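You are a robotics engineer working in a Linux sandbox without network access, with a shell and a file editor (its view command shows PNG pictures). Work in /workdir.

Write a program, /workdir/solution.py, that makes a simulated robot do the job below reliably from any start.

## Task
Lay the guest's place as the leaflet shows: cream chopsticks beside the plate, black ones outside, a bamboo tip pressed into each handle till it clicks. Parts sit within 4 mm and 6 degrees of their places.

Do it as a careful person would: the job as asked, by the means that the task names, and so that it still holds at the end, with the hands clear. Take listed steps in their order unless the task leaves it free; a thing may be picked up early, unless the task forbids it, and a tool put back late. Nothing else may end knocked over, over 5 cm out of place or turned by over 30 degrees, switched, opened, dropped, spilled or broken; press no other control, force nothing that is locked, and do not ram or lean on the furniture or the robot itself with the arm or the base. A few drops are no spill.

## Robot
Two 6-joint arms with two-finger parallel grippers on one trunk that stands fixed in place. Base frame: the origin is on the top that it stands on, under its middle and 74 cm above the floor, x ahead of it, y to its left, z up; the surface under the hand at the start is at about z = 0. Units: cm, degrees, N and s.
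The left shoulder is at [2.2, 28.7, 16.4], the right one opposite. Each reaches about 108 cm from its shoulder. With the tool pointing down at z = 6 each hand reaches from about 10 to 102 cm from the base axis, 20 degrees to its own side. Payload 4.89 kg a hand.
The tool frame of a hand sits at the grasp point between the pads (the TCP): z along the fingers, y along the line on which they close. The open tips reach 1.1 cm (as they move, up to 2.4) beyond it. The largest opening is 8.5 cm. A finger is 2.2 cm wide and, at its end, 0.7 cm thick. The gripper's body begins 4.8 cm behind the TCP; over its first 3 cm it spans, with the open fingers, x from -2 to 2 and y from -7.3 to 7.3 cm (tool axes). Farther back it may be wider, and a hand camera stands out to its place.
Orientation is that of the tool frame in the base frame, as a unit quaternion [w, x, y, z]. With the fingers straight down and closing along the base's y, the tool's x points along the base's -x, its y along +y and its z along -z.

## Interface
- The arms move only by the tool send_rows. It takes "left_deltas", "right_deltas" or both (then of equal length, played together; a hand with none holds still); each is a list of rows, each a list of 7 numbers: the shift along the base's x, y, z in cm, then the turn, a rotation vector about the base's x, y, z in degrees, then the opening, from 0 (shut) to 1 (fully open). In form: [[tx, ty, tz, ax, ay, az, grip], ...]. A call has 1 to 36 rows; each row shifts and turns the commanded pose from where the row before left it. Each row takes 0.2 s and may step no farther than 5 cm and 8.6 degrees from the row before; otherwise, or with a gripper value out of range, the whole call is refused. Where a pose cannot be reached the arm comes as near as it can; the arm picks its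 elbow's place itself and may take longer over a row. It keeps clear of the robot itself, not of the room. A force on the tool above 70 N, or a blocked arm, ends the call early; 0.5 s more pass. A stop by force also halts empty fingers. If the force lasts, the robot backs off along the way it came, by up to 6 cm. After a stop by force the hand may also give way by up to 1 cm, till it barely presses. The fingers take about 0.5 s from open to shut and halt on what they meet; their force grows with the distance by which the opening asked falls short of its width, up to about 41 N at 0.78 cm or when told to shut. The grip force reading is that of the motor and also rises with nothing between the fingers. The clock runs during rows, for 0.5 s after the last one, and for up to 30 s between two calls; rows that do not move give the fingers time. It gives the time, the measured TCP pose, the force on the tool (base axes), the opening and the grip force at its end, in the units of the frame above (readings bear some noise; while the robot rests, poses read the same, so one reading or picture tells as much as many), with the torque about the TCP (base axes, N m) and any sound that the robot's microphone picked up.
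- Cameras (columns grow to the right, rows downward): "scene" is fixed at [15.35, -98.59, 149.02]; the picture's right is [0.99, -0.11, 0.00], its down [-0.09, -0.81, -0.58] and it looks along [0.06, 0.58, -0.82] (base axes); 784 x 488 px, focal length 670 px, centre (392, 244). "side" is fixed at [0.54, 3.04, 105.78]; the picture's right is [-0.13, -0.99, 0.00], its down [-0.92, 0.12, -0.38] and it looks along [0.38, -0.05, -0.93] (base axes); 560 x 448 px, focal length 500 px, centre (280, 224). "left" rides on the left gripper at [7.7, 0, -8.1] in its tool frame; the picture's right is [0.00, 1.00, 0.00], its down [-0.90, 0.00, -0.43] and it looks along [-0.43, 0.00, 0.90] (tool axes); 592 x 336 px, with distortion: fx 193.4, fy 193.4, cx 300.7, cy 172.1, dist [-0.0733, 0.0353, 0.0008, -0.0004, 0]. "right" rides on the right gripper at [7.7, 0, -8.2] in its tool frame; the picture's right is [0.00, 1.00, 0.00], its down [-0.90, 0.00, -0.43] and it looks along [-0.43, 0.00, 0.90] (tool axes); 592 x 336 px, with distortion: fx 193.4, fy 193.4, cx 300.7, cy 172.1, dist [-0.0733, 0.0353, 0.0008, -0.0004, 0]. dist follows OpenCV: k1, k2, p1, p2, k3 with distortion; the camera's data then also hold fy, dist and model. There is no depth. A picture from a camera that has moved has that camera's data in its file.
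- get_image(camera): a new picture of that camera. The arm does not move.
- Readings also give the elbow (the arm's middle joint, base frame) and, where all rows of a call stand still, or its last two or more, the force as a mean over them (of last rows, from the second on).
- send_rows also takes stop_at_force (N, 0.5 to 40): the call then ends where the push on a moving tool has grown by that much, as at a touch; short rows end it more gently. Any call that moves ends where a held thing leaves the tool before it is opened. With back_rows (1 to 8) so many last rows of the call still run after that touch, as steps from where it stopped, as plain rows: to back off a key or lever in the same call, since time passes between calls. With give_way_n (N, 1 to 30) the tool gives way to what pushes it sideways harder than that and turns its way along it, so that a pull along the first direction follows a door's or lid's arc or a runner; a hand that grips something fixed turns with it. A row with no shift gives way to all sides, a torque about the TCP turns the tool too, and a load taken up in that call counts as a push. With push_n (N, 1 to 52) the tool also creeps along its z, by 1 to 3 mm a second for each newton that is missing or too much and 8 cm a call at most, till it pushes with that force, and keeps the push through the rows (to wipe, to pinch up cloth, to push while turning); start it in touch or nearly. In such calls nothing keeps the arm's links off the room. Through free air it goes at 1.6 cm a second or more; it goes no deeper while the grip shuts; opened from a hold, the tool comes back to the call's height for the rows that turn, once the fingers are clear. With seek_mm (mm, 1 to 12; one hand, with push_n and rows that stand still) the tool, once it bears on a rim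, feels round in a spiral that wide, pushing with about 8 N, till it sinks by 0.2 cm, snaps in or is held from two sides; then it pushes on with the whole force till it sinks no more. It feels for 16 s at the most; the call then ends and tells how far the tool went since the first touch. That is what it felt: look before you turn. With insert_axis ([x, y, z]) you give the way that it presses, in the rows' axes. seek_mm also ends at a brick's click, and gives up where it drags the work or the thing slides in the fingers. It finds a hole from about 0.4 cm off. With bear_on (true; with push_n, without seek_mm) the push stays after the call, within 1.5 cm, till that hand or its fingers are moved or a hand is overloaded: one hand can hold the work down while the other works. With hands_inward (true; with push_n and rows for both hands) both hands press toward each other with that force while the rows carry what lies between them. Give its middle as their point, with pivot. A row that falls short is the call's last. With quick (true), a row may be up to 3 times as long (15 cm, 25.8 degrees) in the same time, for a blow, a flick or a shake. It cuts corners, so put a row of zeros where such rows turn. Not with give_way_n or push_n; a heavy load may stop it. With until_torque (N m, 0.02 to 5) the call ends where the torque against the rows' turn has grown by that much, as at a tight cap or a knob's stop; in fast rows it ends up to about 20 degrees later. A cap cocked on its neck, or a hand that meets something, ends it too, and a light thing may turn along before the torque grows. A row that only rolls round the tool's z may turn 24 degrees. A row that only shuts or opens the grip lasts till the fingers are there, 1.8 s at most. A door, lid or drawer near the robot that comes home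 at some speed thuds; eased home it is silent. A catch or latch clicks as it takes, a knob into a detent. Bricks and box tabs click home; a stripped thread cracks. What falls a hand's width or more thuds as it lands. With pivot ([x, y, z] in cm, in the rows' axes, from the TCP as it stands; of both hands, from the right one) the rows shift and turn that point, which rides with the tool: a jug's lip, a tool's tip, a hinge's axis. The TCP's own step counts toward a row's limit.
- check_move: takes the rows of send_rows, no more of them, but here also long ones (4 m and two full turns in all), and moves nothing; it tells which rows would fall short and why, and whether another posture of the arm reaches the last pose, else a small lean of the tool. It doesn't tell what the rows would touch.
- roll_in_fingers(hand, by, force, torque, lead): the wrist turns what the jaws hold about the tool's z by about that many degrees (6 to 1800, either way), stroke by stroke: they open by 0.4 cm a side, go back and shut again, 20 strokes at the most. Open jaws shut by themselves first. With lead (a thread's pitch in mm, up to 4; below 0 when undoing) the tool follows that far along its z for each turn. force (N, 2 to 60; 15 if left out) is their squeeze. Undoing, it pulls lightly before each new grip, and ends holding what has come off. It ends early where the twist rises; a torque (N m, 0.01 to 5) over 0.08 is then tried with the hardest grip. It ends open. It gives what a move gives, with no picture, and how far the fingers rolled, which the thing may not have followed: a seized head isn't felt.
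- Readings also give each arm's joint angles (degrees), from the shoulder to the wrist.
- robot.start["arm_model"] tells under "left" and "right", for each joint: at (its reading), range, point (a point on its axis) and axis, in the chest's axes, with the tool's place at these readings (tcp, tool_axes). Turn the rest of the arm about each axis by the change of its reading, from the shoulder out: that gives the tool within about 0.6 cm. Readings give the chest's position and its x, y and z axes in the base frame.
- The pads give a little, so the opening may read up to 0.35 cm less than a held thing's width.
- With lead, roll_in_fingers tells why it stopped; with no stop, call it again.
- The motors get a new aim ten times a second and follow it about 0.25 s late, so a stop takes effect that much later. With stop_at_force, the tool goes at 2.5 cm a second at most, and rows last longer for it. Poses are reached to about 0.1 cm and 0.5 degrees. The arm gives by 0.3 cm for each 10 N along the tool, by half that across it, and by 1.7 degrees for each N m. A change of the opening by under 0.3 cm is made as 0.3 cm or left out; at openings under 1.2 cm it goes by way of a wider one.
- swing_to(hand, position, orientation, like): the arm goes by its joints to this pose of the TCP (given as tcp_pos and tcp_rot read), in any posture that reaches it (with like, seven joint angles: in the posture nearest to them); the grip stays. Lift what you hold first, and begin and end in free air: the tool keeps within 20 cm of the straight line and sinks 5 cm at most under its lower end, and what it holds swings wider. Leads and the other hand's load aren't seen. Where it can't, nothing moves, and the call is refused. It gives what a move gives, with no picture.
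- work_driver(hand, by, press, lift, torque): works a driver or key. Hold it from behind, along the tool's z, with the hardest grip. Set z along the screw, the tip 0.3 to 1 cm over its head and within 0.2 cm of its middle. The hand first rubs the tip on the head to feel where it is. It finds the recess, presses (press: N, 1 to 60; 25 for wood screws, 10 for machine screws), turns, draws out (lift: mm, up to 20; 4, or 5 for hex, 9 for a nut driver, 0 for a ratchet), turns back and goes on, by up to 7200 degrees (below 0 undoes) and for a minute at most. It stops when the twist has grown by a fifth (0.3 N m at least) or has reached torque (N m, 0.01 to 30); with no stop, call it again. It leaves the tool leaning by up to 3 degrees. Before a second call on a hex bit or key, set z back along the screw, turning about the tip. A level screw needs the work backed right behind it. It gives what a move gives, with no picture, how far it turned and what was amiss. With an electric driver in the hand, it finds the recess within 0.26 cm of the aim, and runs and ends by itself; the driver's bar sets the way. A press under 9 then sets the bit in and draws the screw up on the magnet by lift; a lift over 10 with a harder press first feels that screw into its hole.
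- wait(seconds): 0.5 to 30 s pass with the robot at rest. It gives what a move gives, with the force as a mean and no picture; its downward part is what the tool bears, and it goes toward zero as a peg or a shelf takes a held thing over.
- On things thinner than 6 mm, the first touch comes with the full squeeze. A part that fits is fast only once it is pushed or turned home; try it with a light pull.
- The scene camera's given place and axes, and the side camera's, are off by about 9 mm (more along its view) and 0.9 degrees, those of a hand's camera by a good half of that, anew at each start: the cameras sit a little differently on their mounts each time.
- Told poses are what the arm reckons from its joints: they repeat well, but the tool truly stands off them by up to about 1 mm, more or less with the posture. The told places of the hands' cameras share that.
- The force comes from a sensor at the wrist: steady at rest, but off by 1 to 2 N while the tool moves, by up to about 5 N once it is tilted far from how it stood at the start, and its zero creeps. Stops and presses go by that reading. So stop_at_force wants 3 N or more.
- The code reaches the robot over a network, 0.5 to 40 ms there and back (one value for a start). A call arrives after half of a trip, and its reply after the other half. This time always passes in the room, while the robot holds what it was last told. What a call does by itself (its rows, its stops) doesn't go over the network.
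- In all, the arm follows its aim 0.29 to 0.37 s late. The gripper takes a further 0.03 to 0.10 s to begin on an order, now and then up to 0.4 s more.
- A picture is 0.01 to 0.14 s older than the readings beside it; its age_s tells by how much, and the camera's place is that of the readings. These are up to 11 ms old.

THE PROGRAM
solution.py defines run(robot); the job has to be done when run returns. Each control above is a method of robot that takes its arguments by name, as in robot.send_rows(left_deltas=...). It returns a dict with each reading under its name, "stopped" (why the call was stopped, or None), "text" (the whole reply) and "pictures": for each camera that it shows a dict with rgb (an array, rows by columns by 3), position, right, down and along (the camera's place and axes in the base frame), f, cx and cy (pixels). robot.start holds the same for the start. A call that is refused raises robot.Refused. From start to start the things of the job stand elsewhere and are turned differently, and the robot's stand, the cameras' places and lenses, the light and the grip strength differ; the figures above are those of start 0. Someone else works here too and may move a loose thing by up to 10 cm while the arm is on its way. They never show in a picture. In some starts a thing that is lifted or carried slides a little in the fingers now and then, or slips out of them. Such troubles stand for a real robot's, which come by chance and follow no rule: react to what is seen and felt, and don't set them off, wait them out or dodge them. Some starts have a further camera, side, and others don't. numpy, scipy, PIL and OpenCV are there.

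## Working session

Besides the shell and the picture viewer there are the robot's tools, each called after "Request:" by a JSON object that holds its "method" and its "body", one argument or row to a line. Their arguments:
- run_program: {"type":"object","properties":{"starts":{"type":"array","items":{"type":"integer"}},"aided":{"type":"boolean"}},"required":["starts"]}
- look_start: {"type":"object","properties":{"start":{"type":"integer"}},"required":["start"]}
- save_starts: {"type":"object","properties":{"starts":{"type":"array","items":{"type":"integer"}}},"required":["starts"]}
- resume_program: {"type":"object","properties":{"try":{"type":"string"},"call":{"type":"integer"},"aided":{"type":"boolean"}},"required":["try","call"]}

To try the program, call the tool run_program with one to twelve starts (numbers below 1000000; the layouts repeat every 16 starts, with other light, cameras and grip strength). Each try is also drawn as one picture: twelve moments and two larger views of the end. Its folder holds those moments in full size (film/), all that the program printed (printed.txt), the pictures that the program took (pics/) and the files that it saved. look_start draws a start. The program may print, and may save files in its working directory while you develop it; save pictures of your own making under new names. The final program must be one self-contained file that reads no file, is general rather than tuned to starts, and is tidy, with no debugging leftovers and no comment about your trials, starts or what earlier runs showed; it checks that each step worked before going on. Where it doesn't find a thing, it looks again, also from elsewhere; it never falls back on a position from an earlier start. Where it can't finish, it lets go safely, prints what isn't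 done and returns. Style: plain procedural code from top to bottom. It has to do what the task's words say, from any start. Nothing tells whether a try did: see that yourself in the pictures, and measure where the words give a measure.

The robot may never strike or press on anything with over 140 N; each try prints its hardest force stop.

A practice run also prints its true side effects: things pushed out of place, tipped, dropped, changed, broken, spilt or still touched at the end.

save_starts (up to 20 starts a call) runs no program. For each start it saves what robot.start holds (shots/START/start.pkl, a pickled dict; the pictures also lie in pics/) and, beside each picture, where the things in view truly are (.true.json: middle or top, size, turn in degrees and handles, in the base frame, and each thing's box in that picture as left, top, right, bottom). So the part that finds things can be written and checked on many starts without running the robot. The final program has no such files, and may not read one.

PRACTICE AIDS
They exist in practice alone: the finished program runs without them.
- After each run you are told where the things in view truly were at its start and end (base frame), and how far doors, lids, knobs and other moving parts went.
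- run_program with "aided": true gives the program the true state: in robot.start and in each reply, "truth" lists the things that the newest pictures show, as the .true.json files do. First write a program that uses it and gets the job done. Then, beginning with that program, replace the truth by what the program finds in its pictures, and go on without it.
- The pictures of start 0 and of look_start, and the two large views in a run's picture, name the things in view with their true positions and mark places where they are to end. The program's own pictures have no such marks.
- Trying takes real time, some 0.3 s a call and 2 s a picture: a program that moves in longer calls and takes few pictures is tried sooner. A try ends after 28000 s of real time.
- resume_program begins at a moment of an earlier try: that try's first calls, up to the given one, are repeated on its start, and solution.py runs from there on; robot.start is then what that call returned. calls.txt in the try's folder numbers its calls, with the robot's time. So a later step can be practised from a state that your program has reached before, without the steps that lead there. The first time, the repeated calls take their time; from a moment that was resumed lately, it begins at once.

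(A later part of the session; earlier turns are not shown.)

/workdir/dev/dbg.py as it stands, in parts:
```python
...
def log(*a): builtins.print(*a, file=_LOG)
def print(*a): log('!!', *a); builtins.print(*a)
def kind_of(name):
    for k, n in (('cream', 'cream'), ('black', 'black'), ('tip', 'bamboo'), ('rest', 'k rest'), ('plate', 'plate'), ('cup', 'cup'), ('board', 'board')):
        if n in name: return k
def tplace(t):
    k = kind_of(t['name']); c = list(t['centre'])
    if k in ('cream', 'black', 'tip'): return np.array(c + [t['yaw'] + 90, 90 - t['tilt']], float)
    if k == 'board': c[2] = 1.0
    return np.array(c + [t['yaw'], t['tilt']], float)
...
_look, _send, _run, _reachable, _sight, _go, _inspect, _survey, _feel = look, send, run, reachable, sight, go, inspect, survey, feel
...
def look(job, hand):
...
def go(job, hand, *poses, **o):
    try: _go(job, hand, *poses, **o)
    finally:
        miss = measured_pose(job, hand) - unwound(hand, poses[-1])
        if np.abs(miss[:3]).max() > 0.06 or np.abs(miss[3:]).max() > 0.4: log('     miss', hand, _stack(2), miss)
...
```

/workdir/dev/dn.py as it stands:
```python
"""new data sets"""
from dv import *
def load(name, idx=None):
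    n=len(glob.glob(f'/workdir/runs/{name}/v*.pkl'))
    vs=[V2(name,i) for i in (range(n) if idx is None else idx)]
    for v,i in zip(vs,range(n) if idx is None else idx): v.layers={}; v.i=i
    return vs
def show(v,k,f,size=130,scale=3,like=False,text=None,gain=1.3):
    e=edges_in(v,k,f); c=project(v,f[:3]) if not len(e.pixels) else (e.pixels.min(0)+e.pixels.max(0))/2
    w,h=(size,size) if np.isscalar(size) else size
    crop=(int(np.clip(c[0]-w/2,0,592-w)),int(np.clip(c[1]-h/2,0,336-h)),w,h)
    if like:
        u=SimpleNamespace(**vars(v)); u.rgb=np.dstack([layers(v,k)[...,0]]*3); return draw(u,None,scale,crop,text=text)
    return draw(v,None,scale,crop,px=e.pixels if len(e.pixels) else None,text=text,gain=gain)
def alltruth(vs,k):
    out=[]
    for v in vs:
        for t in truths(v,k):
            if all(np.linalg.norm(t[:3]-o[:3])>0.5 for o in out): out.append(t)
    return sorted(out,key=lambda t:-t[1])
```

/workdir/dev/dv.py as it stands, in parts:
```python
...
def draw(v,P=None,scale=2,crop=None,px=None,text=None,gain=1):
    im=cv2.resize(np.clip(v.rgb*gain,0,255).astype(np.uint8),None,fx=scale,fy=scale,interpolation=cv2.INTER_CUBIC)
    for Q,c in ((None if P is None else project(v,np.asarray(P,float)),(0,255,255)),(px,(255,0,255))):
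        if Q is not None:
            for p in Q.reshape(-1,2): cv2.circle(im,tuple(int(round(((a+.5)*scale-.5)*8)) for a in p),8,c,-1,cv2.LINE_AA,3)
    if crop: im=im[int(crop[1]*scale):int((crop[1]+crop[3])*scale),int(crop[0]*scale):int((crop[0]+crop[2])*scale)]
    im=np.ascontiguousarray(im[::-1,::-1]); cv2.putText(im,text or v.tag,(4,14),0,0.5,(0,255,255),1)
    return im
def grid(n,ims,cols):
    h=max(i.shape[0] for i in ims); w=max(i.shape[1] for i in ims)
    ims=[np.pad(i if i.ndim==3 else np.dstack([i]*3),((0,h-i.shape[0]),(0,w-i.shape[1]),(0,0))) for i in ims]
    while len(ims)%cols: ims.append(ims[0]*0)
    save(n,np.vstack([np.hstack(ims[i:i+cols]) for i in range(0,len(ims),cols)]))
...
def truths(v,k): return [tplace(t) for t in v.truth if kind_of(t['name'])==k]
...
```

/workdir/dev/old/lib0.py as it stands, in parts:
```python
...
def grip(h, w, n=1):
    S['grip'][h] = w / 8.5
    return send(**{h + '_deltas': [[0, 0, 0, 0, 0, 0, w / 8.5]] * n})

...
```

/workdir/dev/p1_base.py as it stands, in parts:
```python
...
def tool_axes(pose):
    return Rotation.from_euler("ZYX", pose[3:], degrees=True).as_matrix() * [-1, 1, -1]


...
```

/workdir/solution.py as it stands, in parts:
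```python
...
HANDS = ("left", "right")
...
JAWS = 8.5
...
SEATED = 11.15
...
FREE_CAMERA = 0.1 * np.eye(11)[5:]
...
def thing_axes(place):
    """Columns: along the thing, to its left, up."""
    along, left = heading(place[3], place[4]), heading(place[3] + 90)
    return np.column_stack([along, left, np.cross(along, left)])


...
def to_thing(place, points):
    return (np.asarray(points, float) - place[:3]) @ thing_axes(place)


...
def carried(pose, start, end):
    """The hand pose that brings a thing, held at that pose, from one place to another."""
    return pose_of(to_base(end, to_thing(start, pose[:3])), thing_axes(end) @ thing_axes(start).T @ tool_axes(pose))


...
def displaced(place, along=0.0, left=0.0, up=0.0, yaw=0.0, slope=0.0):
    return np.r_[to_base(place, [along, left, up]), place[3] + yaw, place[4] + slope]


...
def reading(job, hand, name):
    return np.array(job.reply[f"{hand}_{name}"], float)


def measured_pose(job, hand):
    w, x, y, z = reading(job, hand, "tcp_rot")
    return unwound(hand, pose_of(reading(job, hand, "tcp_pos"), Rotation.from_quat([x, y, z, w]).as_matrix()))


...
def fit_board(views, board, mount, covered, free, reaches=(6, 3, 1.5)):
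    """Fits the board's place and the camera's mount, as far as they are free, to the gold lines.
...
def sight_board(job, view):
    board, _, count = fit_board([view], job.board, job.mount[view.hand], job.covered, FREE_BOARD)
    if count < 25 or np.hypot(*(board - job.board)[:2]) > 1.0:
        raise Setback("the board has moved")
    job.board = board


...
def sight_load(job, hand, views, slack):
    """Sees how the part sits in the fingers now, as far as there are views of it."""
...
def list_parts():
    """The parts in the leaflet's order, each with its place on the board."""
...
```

```bash
cd /workdir/runs; awk '/== join tip 4/{c++} c==1' 024_start3/log.txt | grep -E "press_home|sight (tip|black)|join call|>>" | head -44 | cut -c1-210
```

```text
  [v056 right take join call 323]
     sight tip moved [ 0.03  0.07  0.   -0.27  0.  ] err [-0.   -0.06  0.    0.72  0.  ] clar [1.44]
  [v057 left look_from_aside join call 338]
  [v058 left take join call 341]
     sight black moved [ 0.1   0.01 -0.   -0.02  0.  ] err [ 0.2  -0.07  0.03  0.07  0.1 ] clar [0.82]
  [v059 right join call 346]
     sight tip moved [ 0.01  0.05  0.09  0.   -2.52] err [ 0.03  0.    0.1  -1.51 -1.81] clar [1.32 0.86]
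     sight black moved [-0.09 -0.01  0.    0.42  0.  ] err [ 0.09 -0.08  0.01  0.5   0.1 ] clar [1.54]
  >> 494.4 right press_home join : stopped in row 24 (right hand): touch [ 2.4 -0.1  0.4] 0.51
     feel right ['press_home'] asked 2.60 went 1.70 aside [-0.   -0.03  0.03] True [ 2.4 -0.1  0.4]
  >> 497.3 right press_home join : stopped in row 12 (right hand): touch [ 2.3 -0.2  1.1] 0.51
     feel right ['press_home'] asked 2.60 went 0.45 aside [ 0.   -0.03 -0.05] True [ 2.3 -0.2  1.1]
     feel right ['press_home'] asked 3.95 went 3.90 aside [ 0.01  0.03 -0.09] False [0.9 0.4 0.5]
  [v060 left set_down join call 351]
     sight black moved [ 0.    0.08 -0.   -0.03  0.  ] err [ 0.14 -0.03  0.    0.13  0.29] clar [0.94]
  >> 503.5 left set_down join : stopped in row 5 (left hand): touch [ 0.  -1.6  0.3] 0.88
  [v061 left look_from_aside join call 364]
  [v062 left take join call 367]
     sight black moved [ 0.16 -0.04 -0.   -0.18  0.  ] err [ 0.26 -0.01  0.03  0.37  0.1 ] clar [0.79]
  [v063 right join call 372]
     sight tip moved [-0.05 -0.    0.03  0.    0.23] err [-0.    0.07  0.11 -2.34 -1.69] clar [1.34 0.86]
     sight black moved [-0.22  0.1   0.    0.13  0.  ] err [ 0.02 -0.   -0.02  0.62  0.1 ] clar [1.54]
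  >> 526.0 right press_home join : stopped in row 24 (right hand): touch [ 2.1 -0.4  0.8] 0.51
     feel right ['press_home'] asked 2.60 went 1.71 aside [-0.01 -0.07  0.05] True [ 2.1 -0.4  0.8]
  >> 528.9 right press_home join : stopped in row 11 (right hand): touch [3.2 0.5 0.2] 0.51
     feel right ['press_home'] asked 2.60 went 0.41 aside [ 0.    0.   -0.06] True [3.2 0.5 0.2]
     feel right ['press_home'] asked 3.91 went 3.96 aside [ 0.   -0.06 -0.06] False [1.5 0.2 1.2]
  [v064 left set_down join call 377]
     sight black moved [ 0.    0.02 -0.    0.21  0.  ] err [ 0.05  0.01 -0.01  0.6   1.07] clar [0.9]
  >> 535.3 left set_down join : stopped in row 6 (left hand): touch [-1.3 -1.5  1. ] 0.88
  [v065 left look_from_aside join call 390]
  [v066 left take join call 393]
     sight black moved [ 0.21 -0.07 -0.   -0.21  0.  ] err [0.23 0.01 0.04 0.5  0.1 ] clar [0.85]
  [v067 right join call 398]
     sight tip moved [ 0.01 -0.   -0.02  0.   -0.46] err [-0.03  0.01  0.06 -2.38 -2.38] clar [1.36 0.85]
     sight black moved [-0.16  0.06  0.   -0.22  0.  ] err [ 0.04  0.07 -0.03  0.29  0.1 ] clar [1.53]
  >> 556.9 right press_home join : stopped in row 17 (right hand): touch [ 1.4 -0.4  0.2] 0.51
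     feel right ['press_home'] asked 2.60 went 0.98 aside [-0.01 -0.05  0.06] True [ 1.4 -0.4  0.2]
     feel right ['press_home'] asked 2.78 went 2.83 aside [ 0.01 -0.06 -0.11] False [0.2 0.7 0.9]
  [v068 left set_down join call 402]
     sight black moved [ 0.    0.02 -0.    0.48  0.  ] err [0.07 0.11 0.04 0.53 0.53] clar [0.86]
  >> 562.5 left set_down join : stopped in row 7 (left hand): touch [-0.1 -1.2  0.4] 0.88
  [v069 left look_from_aside join call 415]
  [v070 left take join call 418]
```

```bash
cd /workdir/dev; cat > t20.py <<'E'
from dn import *
ims=[]
for name,ia,iv in (('024_start3',57,59),('024_start6',38,40),('024_start9',61,63)):
    a,v=load(name,[ia,iv])
    est=v.load[v.hand][2]
    t=min(truths(v,'tip'),key=lambda t:np.linalg.norm(t[:3]-est[:3]))
    print(name,'dead',est,'true',t,'hand',v.pose,[x for x in v.truth if 'bamboo' in x['name'] and np.linalg.norm(np.array(x['centre'])-t[:3])<0.1])
    for u in (v,a):
        ims.append(show(u,'tip',t,(110,150),4,gain=1.2))
grid('a',ims,4)
E
python3 t20.py
```

```text
024_start3 dead [44.52 -9.45  3.92 -1.51  3.71] true [44.5 -9.4  3.9  0.   3. ] hand [45.28 -9.45  5.5  -1.62 16.21  0.  ] [{'name': 'bamboo tip', 'centre': [44.5, -9.4, 3.9], 'size': [0.7, 0.7, 8.7], 'yaw': -90.0, 'tilt': 87, 'foot_top_z': [3.3, 4.6]}]
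024_start6 dead [49.26 -1.25  3.91 -3.57  3.92] true [49.3 -1.2  4.  -2.   4. ] hand [50.11 -1.27  5.55 -3.83 16.23 -0.08] [{'name': 'bamboo tip', 'centre': [49.3, -1.2, 4.0], 'size': [0.7, 0.7, 8.7], 'yaw': -92.0, 'tilt': 86, 'foot_top_z': [3.3, 4.7]}]
024_start9 dead [45.1  -1.46  3.38 -0.78  4.26] true [45.1 -1.5  3.3 -3.   6. ] hand [45.82 -1.51  4.88 -0.76 13.44 -0.55] [{'name': 'bamboo tip', 'centre': [45.1, -1.5, 3.3], 'size': [0.7, 0.7, 8.7], 'yaw': -93.0, 'tilt': 84, 'foot_top_z': [2.4, 4.2]}]
```

View /workdir/view/a.png

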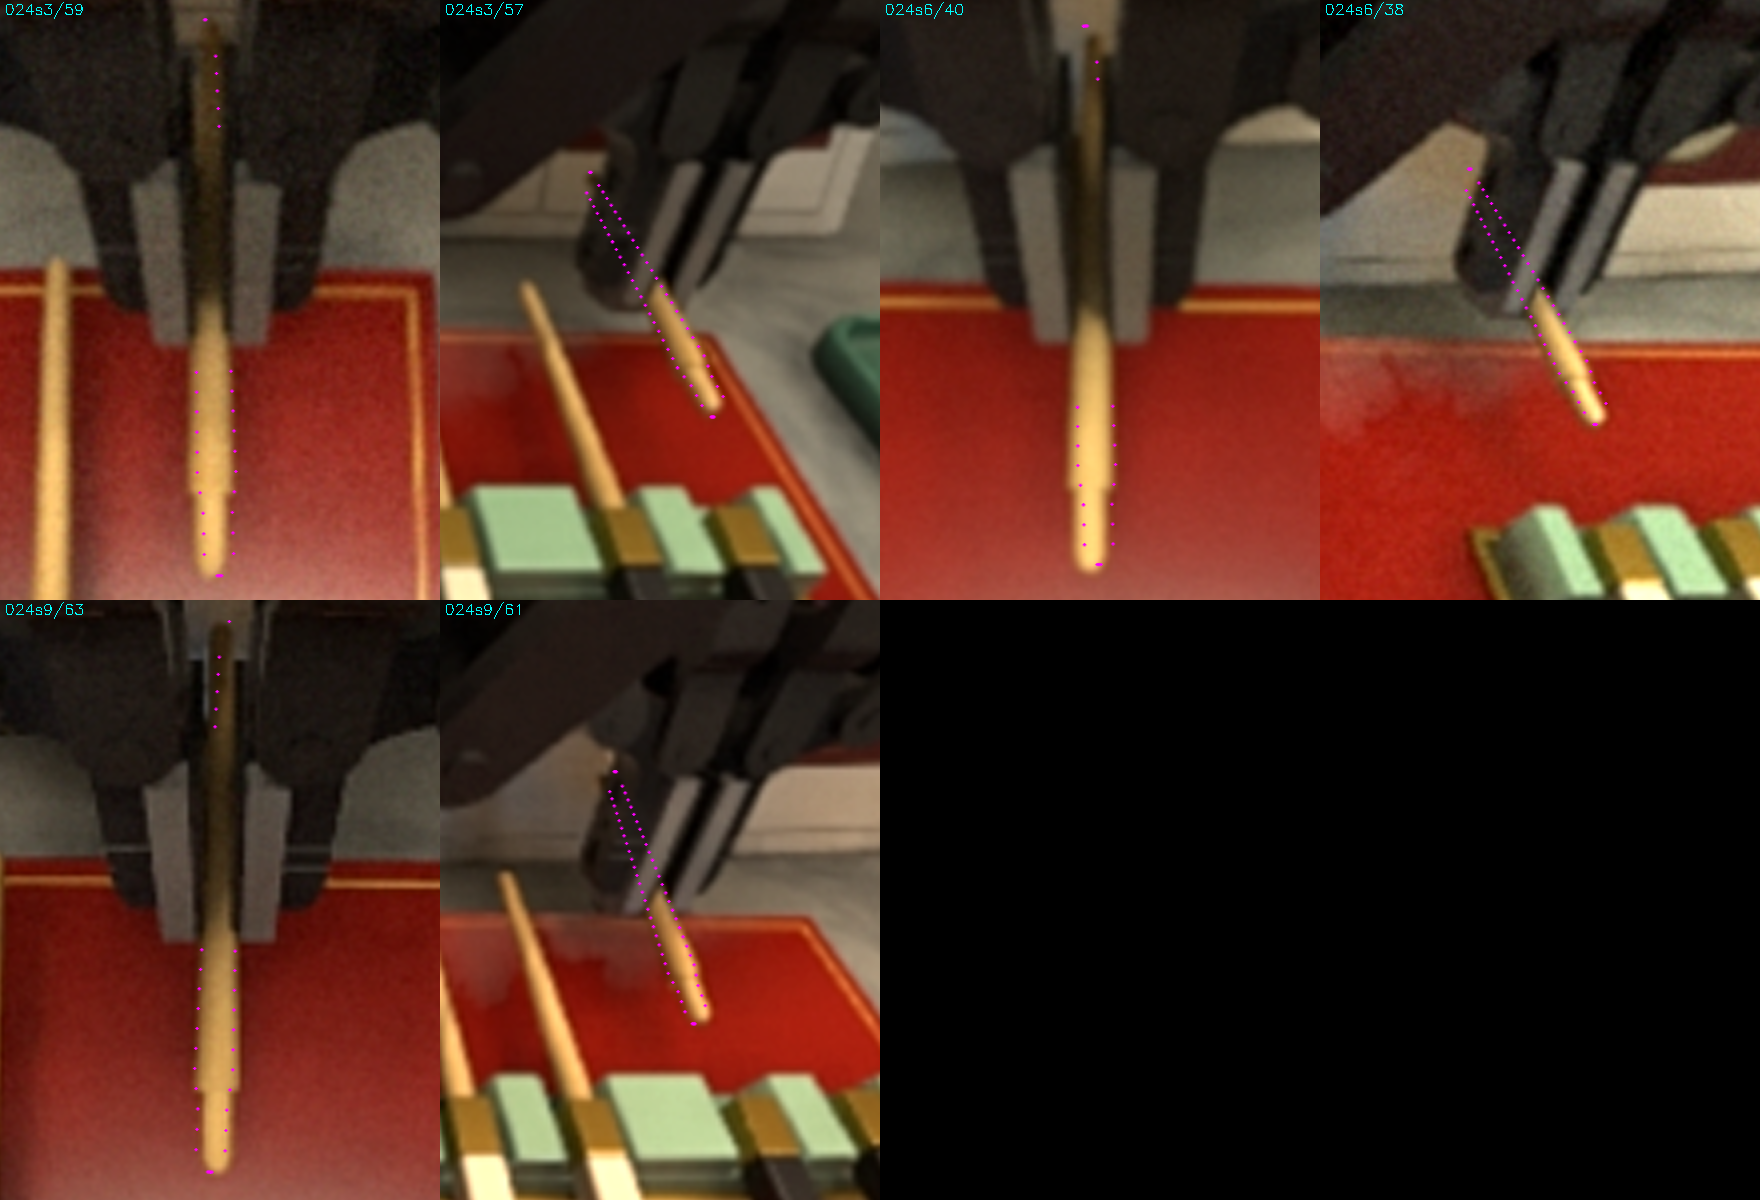

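```bash
cd /workdir/runs; ls 024_start6 | grep -v '^v' ; sed -n '198,214p' 024_start6/calls.txt | cut -c1-200; cat ../dev/probe1.py | head -30; grep -n "sight\|call" 024_start6/log.txt | sed -n '1,3p'
```

```text
calls.txt
film
film.png
log.txt
pics
printed.txt
solution.py
198 307.1 s get_image
199 307.2 s check_move
200 309.2 s send_rows
201 309.2 s get_image
202 310.1 s send_rows
203 314.9 s send_rows
204 316.0 s send_rows
205 317.2 s send_rows
206 317.2 s get_image
207 319.1 s send_rows
208 325.0 s send_rows
209 329.9 s send_rows
210 334.2 s send_rows
211 334.2 s get_image
212 335.3 s send_rows
213 336.7 s send_rows
214 337.8 s send_rows
def _run(robot):
    job = SimpleNamespace(robot=robot, reply=robot.start, parts=[], fixtures=[], board=None, covered=set(),
                          aim={}, grip=dict.fromkeys(HANDS, 1.0), load=dict.fromkeys(HANDS), mount={hand: np.zeros(6) for hand in HANDS})
    for hand in HANDS:
        job.aim[hand] = measured_pose(job, hand)
        raised = np.r_[job.aim[hand][:2], max(job.aim[hand][2], 35.0), job.aim[hand][3:]]
        go(job, hand, raised, np.r_[38.0, raised[1:]])
    rest = [tplace(t) for t in robot.start['truth'] if kind_of(t['name']) == 'rest'][0]
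    set_jaws(job, 'right', 3.2)
    out = open('log.txt', 'w')
    for lp in ([40, 10, 55, 0, 0, 0], [45, 35, 55, 0, 0, 0], [30, -5, 62, 0, 0, 0]):
        go(job, 'left', np.array(lp, float))
        go(job, 'right', np.array([30, 10, 16, -90, 25, 0.]))
        print(lp, rest, file=out)
        for tilt in (15, 20, 25, 30, 35):
            row = []
            for along in (0, 1.6, 3.2, 4.5):
                p = carried(pinch(along, 0.35, tilt), ORIGIN, rest); q = moved(backed(p, 12), [4, -4, 0])
                row.append(''.join('Y' if _reachable(job, right=[q, x]) else '-' for x in (p, backed(p, 4.5), moved(p, 3 * UP))))
            print(tilt, row, file=out)
        go(job, 'right', np.array([38, -30, 16, -90, 25, 0.]))
4:  [v000 left find_board survey call 7]
5:  [v001 left calibrate survey call 10]
6:  [v002 left calibrate survey call 13]
```

```bash
cd /workdir/dev; cat > xbase.py <<'E'

def restore(robot, run, i):
    d = pickle.load(open(f'/workdir/runs/{run}/v{i:03d}.pkl', 'rb'))
    job = SimpleNamespace(robot=robot, reply=robot.start, parts=list_parts(), board=d['board'], covered=set(d['covered']), fixtures=[], table=None,
                          aim={}, grip=dict.fromkeys(HANDS, 1.0), load=dict.fromkeys(HANDS), mount=d['mount'], grey=dict.fromkeys(HANDS, d['grey']))
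    for p, (_, _, place) in zip(job.parts, d['parts']): p.place = place
    for hand in HANDS:
        job.aim[hand] = measured_pose(job, hand); job.grip[hand] = float(reading(job, hand, 'width')) / JAWS
        if d['load'][hand]:
            part = next(p for p in job.parts if p.name == d['load'][hand][0]); part.place = d['load'][hand][2]
            job.load[hand] = SimpleNamespace(part=part, pose=job.aim[hand], home=job.aim[hand]); job.grip[hand] = 0.0
    _JOB[0] = job
    return job
def _verdict(job): pass
def true_of(job, part):
    truth = job.robot.get_image(camera='right').get('truth')
    return min((tplace(t) for t in truth if kind_of(t['name']) == part.kind), key=lambda t: np.linalg.norm(t[:3] - part.place[:3]))
E
cat > x1.py <<'E'
def _run(robot):
    job = restore(robot, RUN, IDX); hand, helper = 'right', 'left'
    tip = job.load[hand].part; handle = tip.mate; load = job.load[hand]
    view = look(job, hand); sight_board(job, view); fit_board([view], job.board, job.mount[hand], job.covered, FREE_CAMERA)
    sight_load(job, helper, [view], (0.8, 0.5, 0, 1.5, 0))
    sight_load(job, hand, [view], (0.8, 0.3, 0, 0, 0))
    axis = thing_axes(handle.place)[:, 0]
    go(job, hand, *(carried(load.pose, tip.place, displaced(handle.place, SEATED + gap, up=RISE)) for gap in (3.2, 1.5)), step=0.5, turn=2.0)
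    job.reply = robot.wait(seconds=0.5); start = {h: measured_pose(job, h) for h in HANDS}; f0 = {h: reading(job, h, 'ft_force') for h in HANDS}
    log('grip', [reading(job, h, 'gripper_force') for h in HANDS])
    for k in range(26):
        _send(job, hand, [[*map(float, -0.1 * axis), 0, 0, 0, 0.0]] + [[0.0] * 7] * 2)
        log('%.1f' % (0.1 * k + 0.1), *(to_thing(np.r_[0, 0, 0, handle.place[3:]], x) for x in ((measured_pose(job, hand) - start[hand])[:3], (measured_pose(job, helper) - start[helper])[:3],
            reading(job, hand, 'ft_force') - f0[hand])), reading(job, hand, 'width'), 'snap' in job.reply['text'])
        if 'snap' in job.reply['text'] or abs(reading(job, hand, 'ft_force') @ axis) > 28: break
    look(job, hand); log(true_of(job, tip), true_of(job, handle))
E
cat > xk.sh <<'E'
#!/bin/bash
cd /workdir/dev; f=$1; shift; cat p[0-9]_*.py dbg.py xbase.py $f > ../solution.py; for a in "$@"; do echo "$a" >> ../solution.py; done; python3 -m pyflakes ../solution.py | grep -v redefin
E
chmod +x xk.sh; ./xk.sh x1.py "RUN, IDX, RISE = '024_start6', 40, 0.0"
```

```text
python3.13: No module named pyflakes
```

Request:
{"method": "resume_program", "body": {
  "try": "024_start6",
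  "call": 206,
  "aided": true
}}

```text
start 6: the program ran to its end; ended at 351 s after 31 calls; force stops 0; side effects: cv handle1 is still touched; cv tip1 is still touched; picture: runs/025_start6/film.png
truly, at the start (base frame, cm): lacquer place board middle [37.2, 3.3, 0.7], turned -94.0 degrees; chopstick rest middle [25.7, 41.5, 1.4], turned -88.0 degrees; bone plate middle [42.8, 39.1, 1.7], turned -88.0 degrees; handleless cup middle [31.0, 30.8, 3.1], turned -88.0 degrees; cream chopstick handle middle [32.1, -21.8, 2.2], turned -90.0 degrees; cream chopstick handle middle [32.1, -26.8, 2.2], turned -90.0 degrees; black chopstick handle middle [32.1, -31.8, 2.2], turned -90.0 degrees; black chopstick handle middle [32.1, -36.8, 2.2], turned -90.0 degrees; bamboo tip middle [47.2, -21.8, 2.0], turned -90.0 degrees; bamboo tip middle [47.2, -26.8, 2.0], turned -90.0 degrees; bamboo tip middle [47.2, -31.7, 2.0], turned -90.0 degrees; bamboo tip middle [47.2, -36.8, 2.0], turned -90.0 degrees; place setting leaflet middle [63.6, 3.5, 13.3], turned -90.0 degrees; chopstick tray middle [38.0, -29.3, 1.1], turned -90.0 degrees
truly, at the end (base frame, cm): lacquer place board middle [37.1, 3.4, 0.7], turned -94.0 degrees; chopstick rest middle [42.0, -5.1, 1.9], turned -94.0 degrees; bone plate middle [42.8, 39.1, 1.7], turned -88.0 degrees; handleless cup middle [31.0, 30.8, 3.1], turned -88.0 degrees; cream chopstick handle middle [34.3, 0.0, 2.2], turned -94.0 degrees; cream chopstick handle middle [34.6, -2.8, 2.0], turned -94.0 degrees; black chopstick handle middle [34.2, -6.5, 2.0], turned -94.0 degrees; black chopstick handle middle [34.1, -9.1, 2.0], turned -94.0 degrees; bamboo tip middle [45.6, -0.8, 3.0], turned -92.0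 degrees; bamboo tip middle [47.2, -26.8, 2.0], turned -90.0 degrees; bamboo tip middle [47.2, -31.7, 2.0], turned -90.0 degrees; bamboo tip middle [47.2, -36.8, 2.0], turned -90.0 degrees; place setting leaflet middle [63.6, 3.5, 13.3], turned -90.0 degrees; chopstick tray middle [38.0, -29.2, 1.1], turned -90.0 degrees; china tray middle [36.8, 38.8, 0.7], turned -88.0 degrees
calls {'get_image': 4, 'send_rows': 26, 'wait': 1} real 76 cpu 1
```

```bash
cd /workdir/runs; sed -i 's/; python3 -m pyflakes.*//' ../dev/xk.sh; grep -v "miss\|>>" 025_start6/log.txt | cut -c1-160
```

```text
get_image keys ['stopped', 'text', 'taken', 'truth', 'pictures']
  [v000 right  call 1]
     sight cream moved [-0.19  0.09  0.    0.36  0.  ] err [ 0.11 -0.02 -0.   -0.07  0.1 ] clar [1.43]
     sight tip moved [-0.01  0.11  0.    0.    0.  ] err [-0.05  0.05 -0.09 -1.57 -0.08] clar [1.46]
grip [array(23.9), array(21.4)]
0.1 [-0.1  -0.03  0.02] [0. 0. 0.] [ 0.55 -0.26  0.36] 0.51 False
0.2 [-0.21 -0.06 -0.03] [0. 0. 0.] [0.12 0.01 0.29] 0.51 False
0.3 [-0.29 -0.1  -0.01] [0.   0.   0.01] [0.38 0.53 0.17] 0.51 False
0.4 [-0.38 -0.05 -0.01] [-0.02  0.02  0.01] [ 1.94 -0.46 -0.04] 0.51 False
0.5 [-0.45 -0.07  0.01] [-0.03  0.01  0.01] [ 2.64 -0.41 -0.09] 0.51 False
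0.6 [-0.55 -0.06  0.01] [-0.05  0.01  0.01] [ 3.16  0.23 -0.63] 0.51 False
0.7 [-0.68 -0.04 -0.01] [-0.09  0.02  0.03] [ 4.7  -0.26 -0.64] 0.51 False
0.8 [-0.68 -0.04 -0.01] [-0.09  0.02  0.03] [ 4.8  -0.26 -0.64] 0.51 False
0.9 [-0.8  -0.03  0.02] [-0.06  0.03  0.03] [ 3.43 -0.56 -0.35] 0.51 False
1.0 [-0.85 -0.02  0.03] [-0.09  0.03  0.01] [ 4.3   0.01 -0.31] 0.51 False
1.1 [-0.97 -0.03 -0.02] [-0.13  0.03 -0.  ] [ 4.72 -0.36 -0.44] 0.51 False
1.2 [-1.   -0.    0.02] [-0.14  0.04  0.02] [ 5.81 -0.69 -0.92] 0.51 False
1.3 [-1.07 -0.01  0.01] [-0.17  0.04 -0.01] [ 7.05 -0.8  -0.61] 0.51 False
1.4 [-1.12 -0.01 -0.  ] [-0.19  0.04 -0.02] [ 7.91 -1.14 -0.17] 0.51 False
1.5 [-1.22 -0.01  0.06] [-0.26  0.04 -0.02] [ 9.52 -0.42 -0.78] 0.51 False
1.6 [-1.27 -0.02  0.06] [-0.29  0.04 -0.03] [10.16 -0.58 -0.43] 0.51 False
1.7 [-1.31 -0.02  0.07] [-0.29  0.03 -0.02] [10.93 -0.12 -0.48] 0.51 False
1.8 [-1.4  -0.06  0.1 ] [-0.35  0.01 -0.02] [12.67  0.3  -1.01] 0.51 False
1.9 [-1.47 -0.    0.06] [-0.39  0.02 -0.05] [13.32 -1.16 -0.35] 0.51 False
2.0 [-1.54  0.04  0.08] [-0.4   0.03 -0.05] [13.43 -1.55 -0.66] 0.51 False
2.1 [-1.77  0.    0.06] [-0.31  0.03 -0.06] [11.04 -0.92  0.21] 0.51 False
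2.2 [-1.8  -0.02  0.06] [-0.34  0.03 -0.06] [11.77 -0.37 -0.24] 0.51 False
2.3 [-1.87 -0.06  0.07] [-0.4   0.01 -0.05] [13.79  0.18 -0.89] 0.51 False
2.4 [-1.96 -0.02  0.01] [-0.42  0.03 -0.09] [13.93 -0.62  0.2 ] 0.51 False
2.5 [-2.27 -0.   -0.06] [-0.23  0.04 -0.05] [ 9.03 -0.16 -0.35] 0.51 True
  [v001 right  call 29]
[45.6 -0.8  3.  -2.   5. ] [34.3  0.   2.2 -4.   4. ]
!! calls {'get_image': 4, 'send_rows': 26, 'wait': 1} real 76 cpu 1
```

```bash
cd /workdir/dev; cat > t21.py <<'E'
from dn import *
vs=load('025_start6'); ims=[]
for v in vs:
    t=min(truths(v,'tip'),key=lambda t:np.linalg.norm(t[:3]-v.tcp)); h=min(truths(v,'cream'),key=lambda h:np.linalg.norm(h[:3]-v.tcp))
    print((t[:3]-v.tcp)@tool_axes(v.pose), np.linalg.norm(t[:3]-h[:3]), t, h)
    ims.append(draw(v,None,4,(250,80,100,230),gain=1.2))
for n in ('024_start4','024_start10','024_start2','024_start3'):
    v=[v for v in load(n) if len(truths(v,'tip'))==4 and len(truths(v,'cream'))==2 and len(truths(v,'black'))==2][-1]
    H=truths(v,'cream')+truths(v,'black')
    print(n,v.i,np.array([min(np.linalg.norm(t[:3]-h[:3]) for h in H) for t in truths(v,'tip')]))
v=load('024_start4',[37])[0]; ims.append(draw(v,None,4,(250,20,100,230),gain=1.2))
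grid('a',ims,3)
E
python3 t21.py
```

```text
[0.36 0.01 1.74] 14.846548420424185 [49.3 -1.2  4.  -2.   4. ] [34.6  0.   2.3 -4.   4. ]
[-0.15 -0.    1.65] 11.224972160321824 [45.6 -0.8  3.  -2.   5. ] [34.6 -2.8  2.  -4.   4. ]
024_start4 74 [11.24 11.24 11.14 11.14]
024_start10 71 [11.16 11.16 11.17 11.36]
024_start2 94 [11.22 11.12 11.43 11.12]
024_start3 106 [11.13 11.13 11.13 11.13]
```

View /workdir/view/a.png

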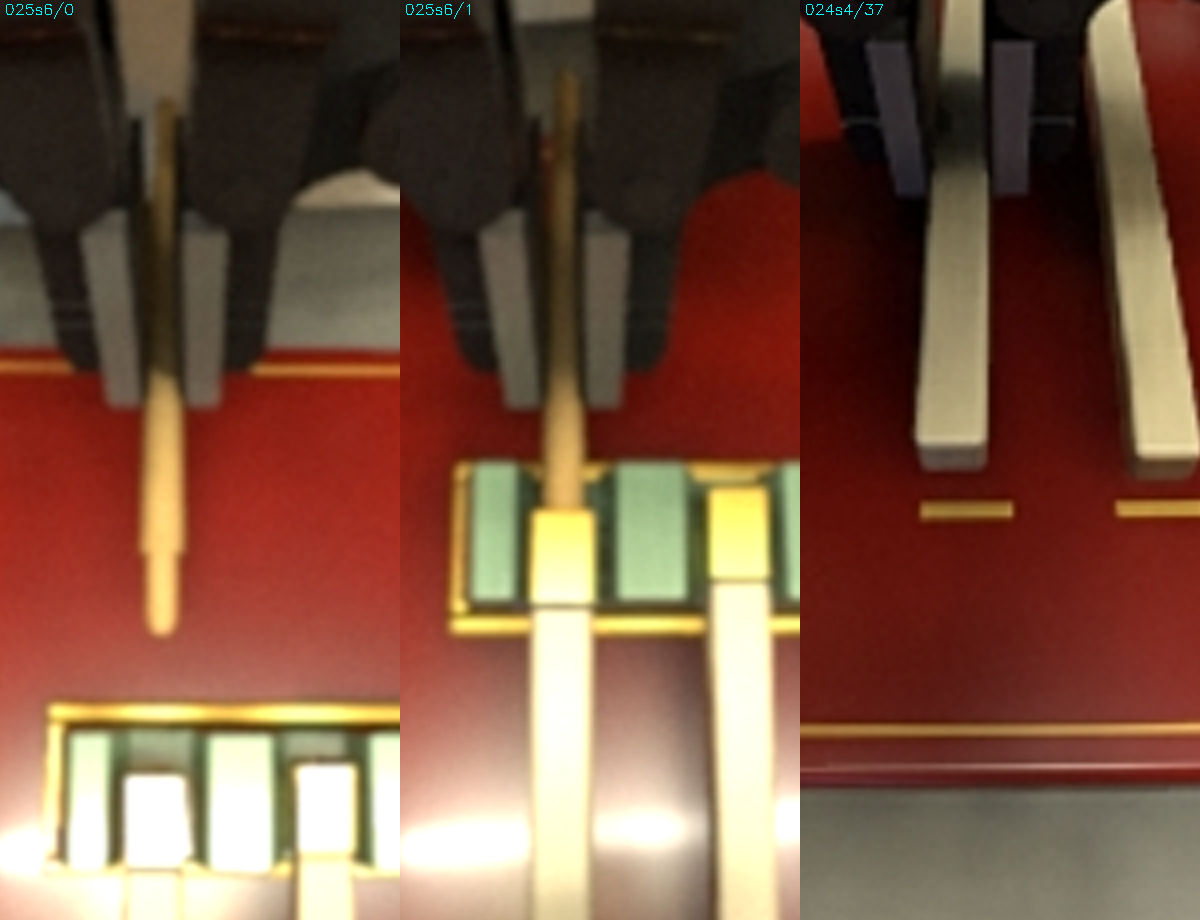

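```bash
cd /workdir; cat > solution.py <<'E'
def run(robot):
    r = robot.send_rows(left_deltas=[[0,0,0,0,0,0,0.0]]*3, right_deltas=[[0,0,0,0,0,0,0.0]]*3)
    r = robot.wait(seconds=1)
    print('grip', r['left_gripper_force'], r['right_gripper_force'], r['left_width'])
E
ls runs/024_start6/pics | head -3; cat runs/024_start6/pics/$(ls runs/024_start6/pics | grep json | sed -n 5p) | head -c 600; ls shots | head -30 | tr '\n' ' '; python3 -c "
import pickle;d=pickle.load(open('/workdir/shots/6/start.pkl','rb'));print(list(d)); print(d['text'][:200] if 'text' in d else '')"
```

```text
000_left.json
000_left.png
000_right.json
{"position": [30.11, -0.08, 46.01], "right": [-0.0019, 1.0, -0.0017], "down": [0.9544, 0.0023, 0.2986], "along": [0.2986, -0.0011, -0.9544], "f": 193.4, "cx": 300.7, "cy": 172.1, "fy": 193.4, "dist": [-0.0733, 0.0353, 0.0008, -0.0004, 0], "model": "radial", "age_s": 0.021}0 1 10 11 12 13 14 15 2 3 4 5 6 7 8 9 ['stopped', 'text', 't', 'left_tcp_pos', 'left_tcp_rot', 'left_ft_force', 'left_torque', 'left_width', 'left_gripper_force', 'left_joint angles', 'left_elbow', 'right_tcp_pos', 'right_tcp_rot', 'right_ft_force', 'right_torque', 'right_width', 'right_gripper_force', 'right_joint angles', 'right_elbow', 'chest position', 'chest axes', 'pictures', 'arm_model']
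t: 0.0
left_tcp_pos: [54.79, 12.08, 33.64]
left_tcp_rot: [0.0, -0.001, 1.0, 0.0]
left_ft_force: [0.0, 0.0, 0.0]
left_torque: [0.0, 0.0, 0.0]
left_width: 8.51
left_gripper_force: 0.2
left_joint angles:
```

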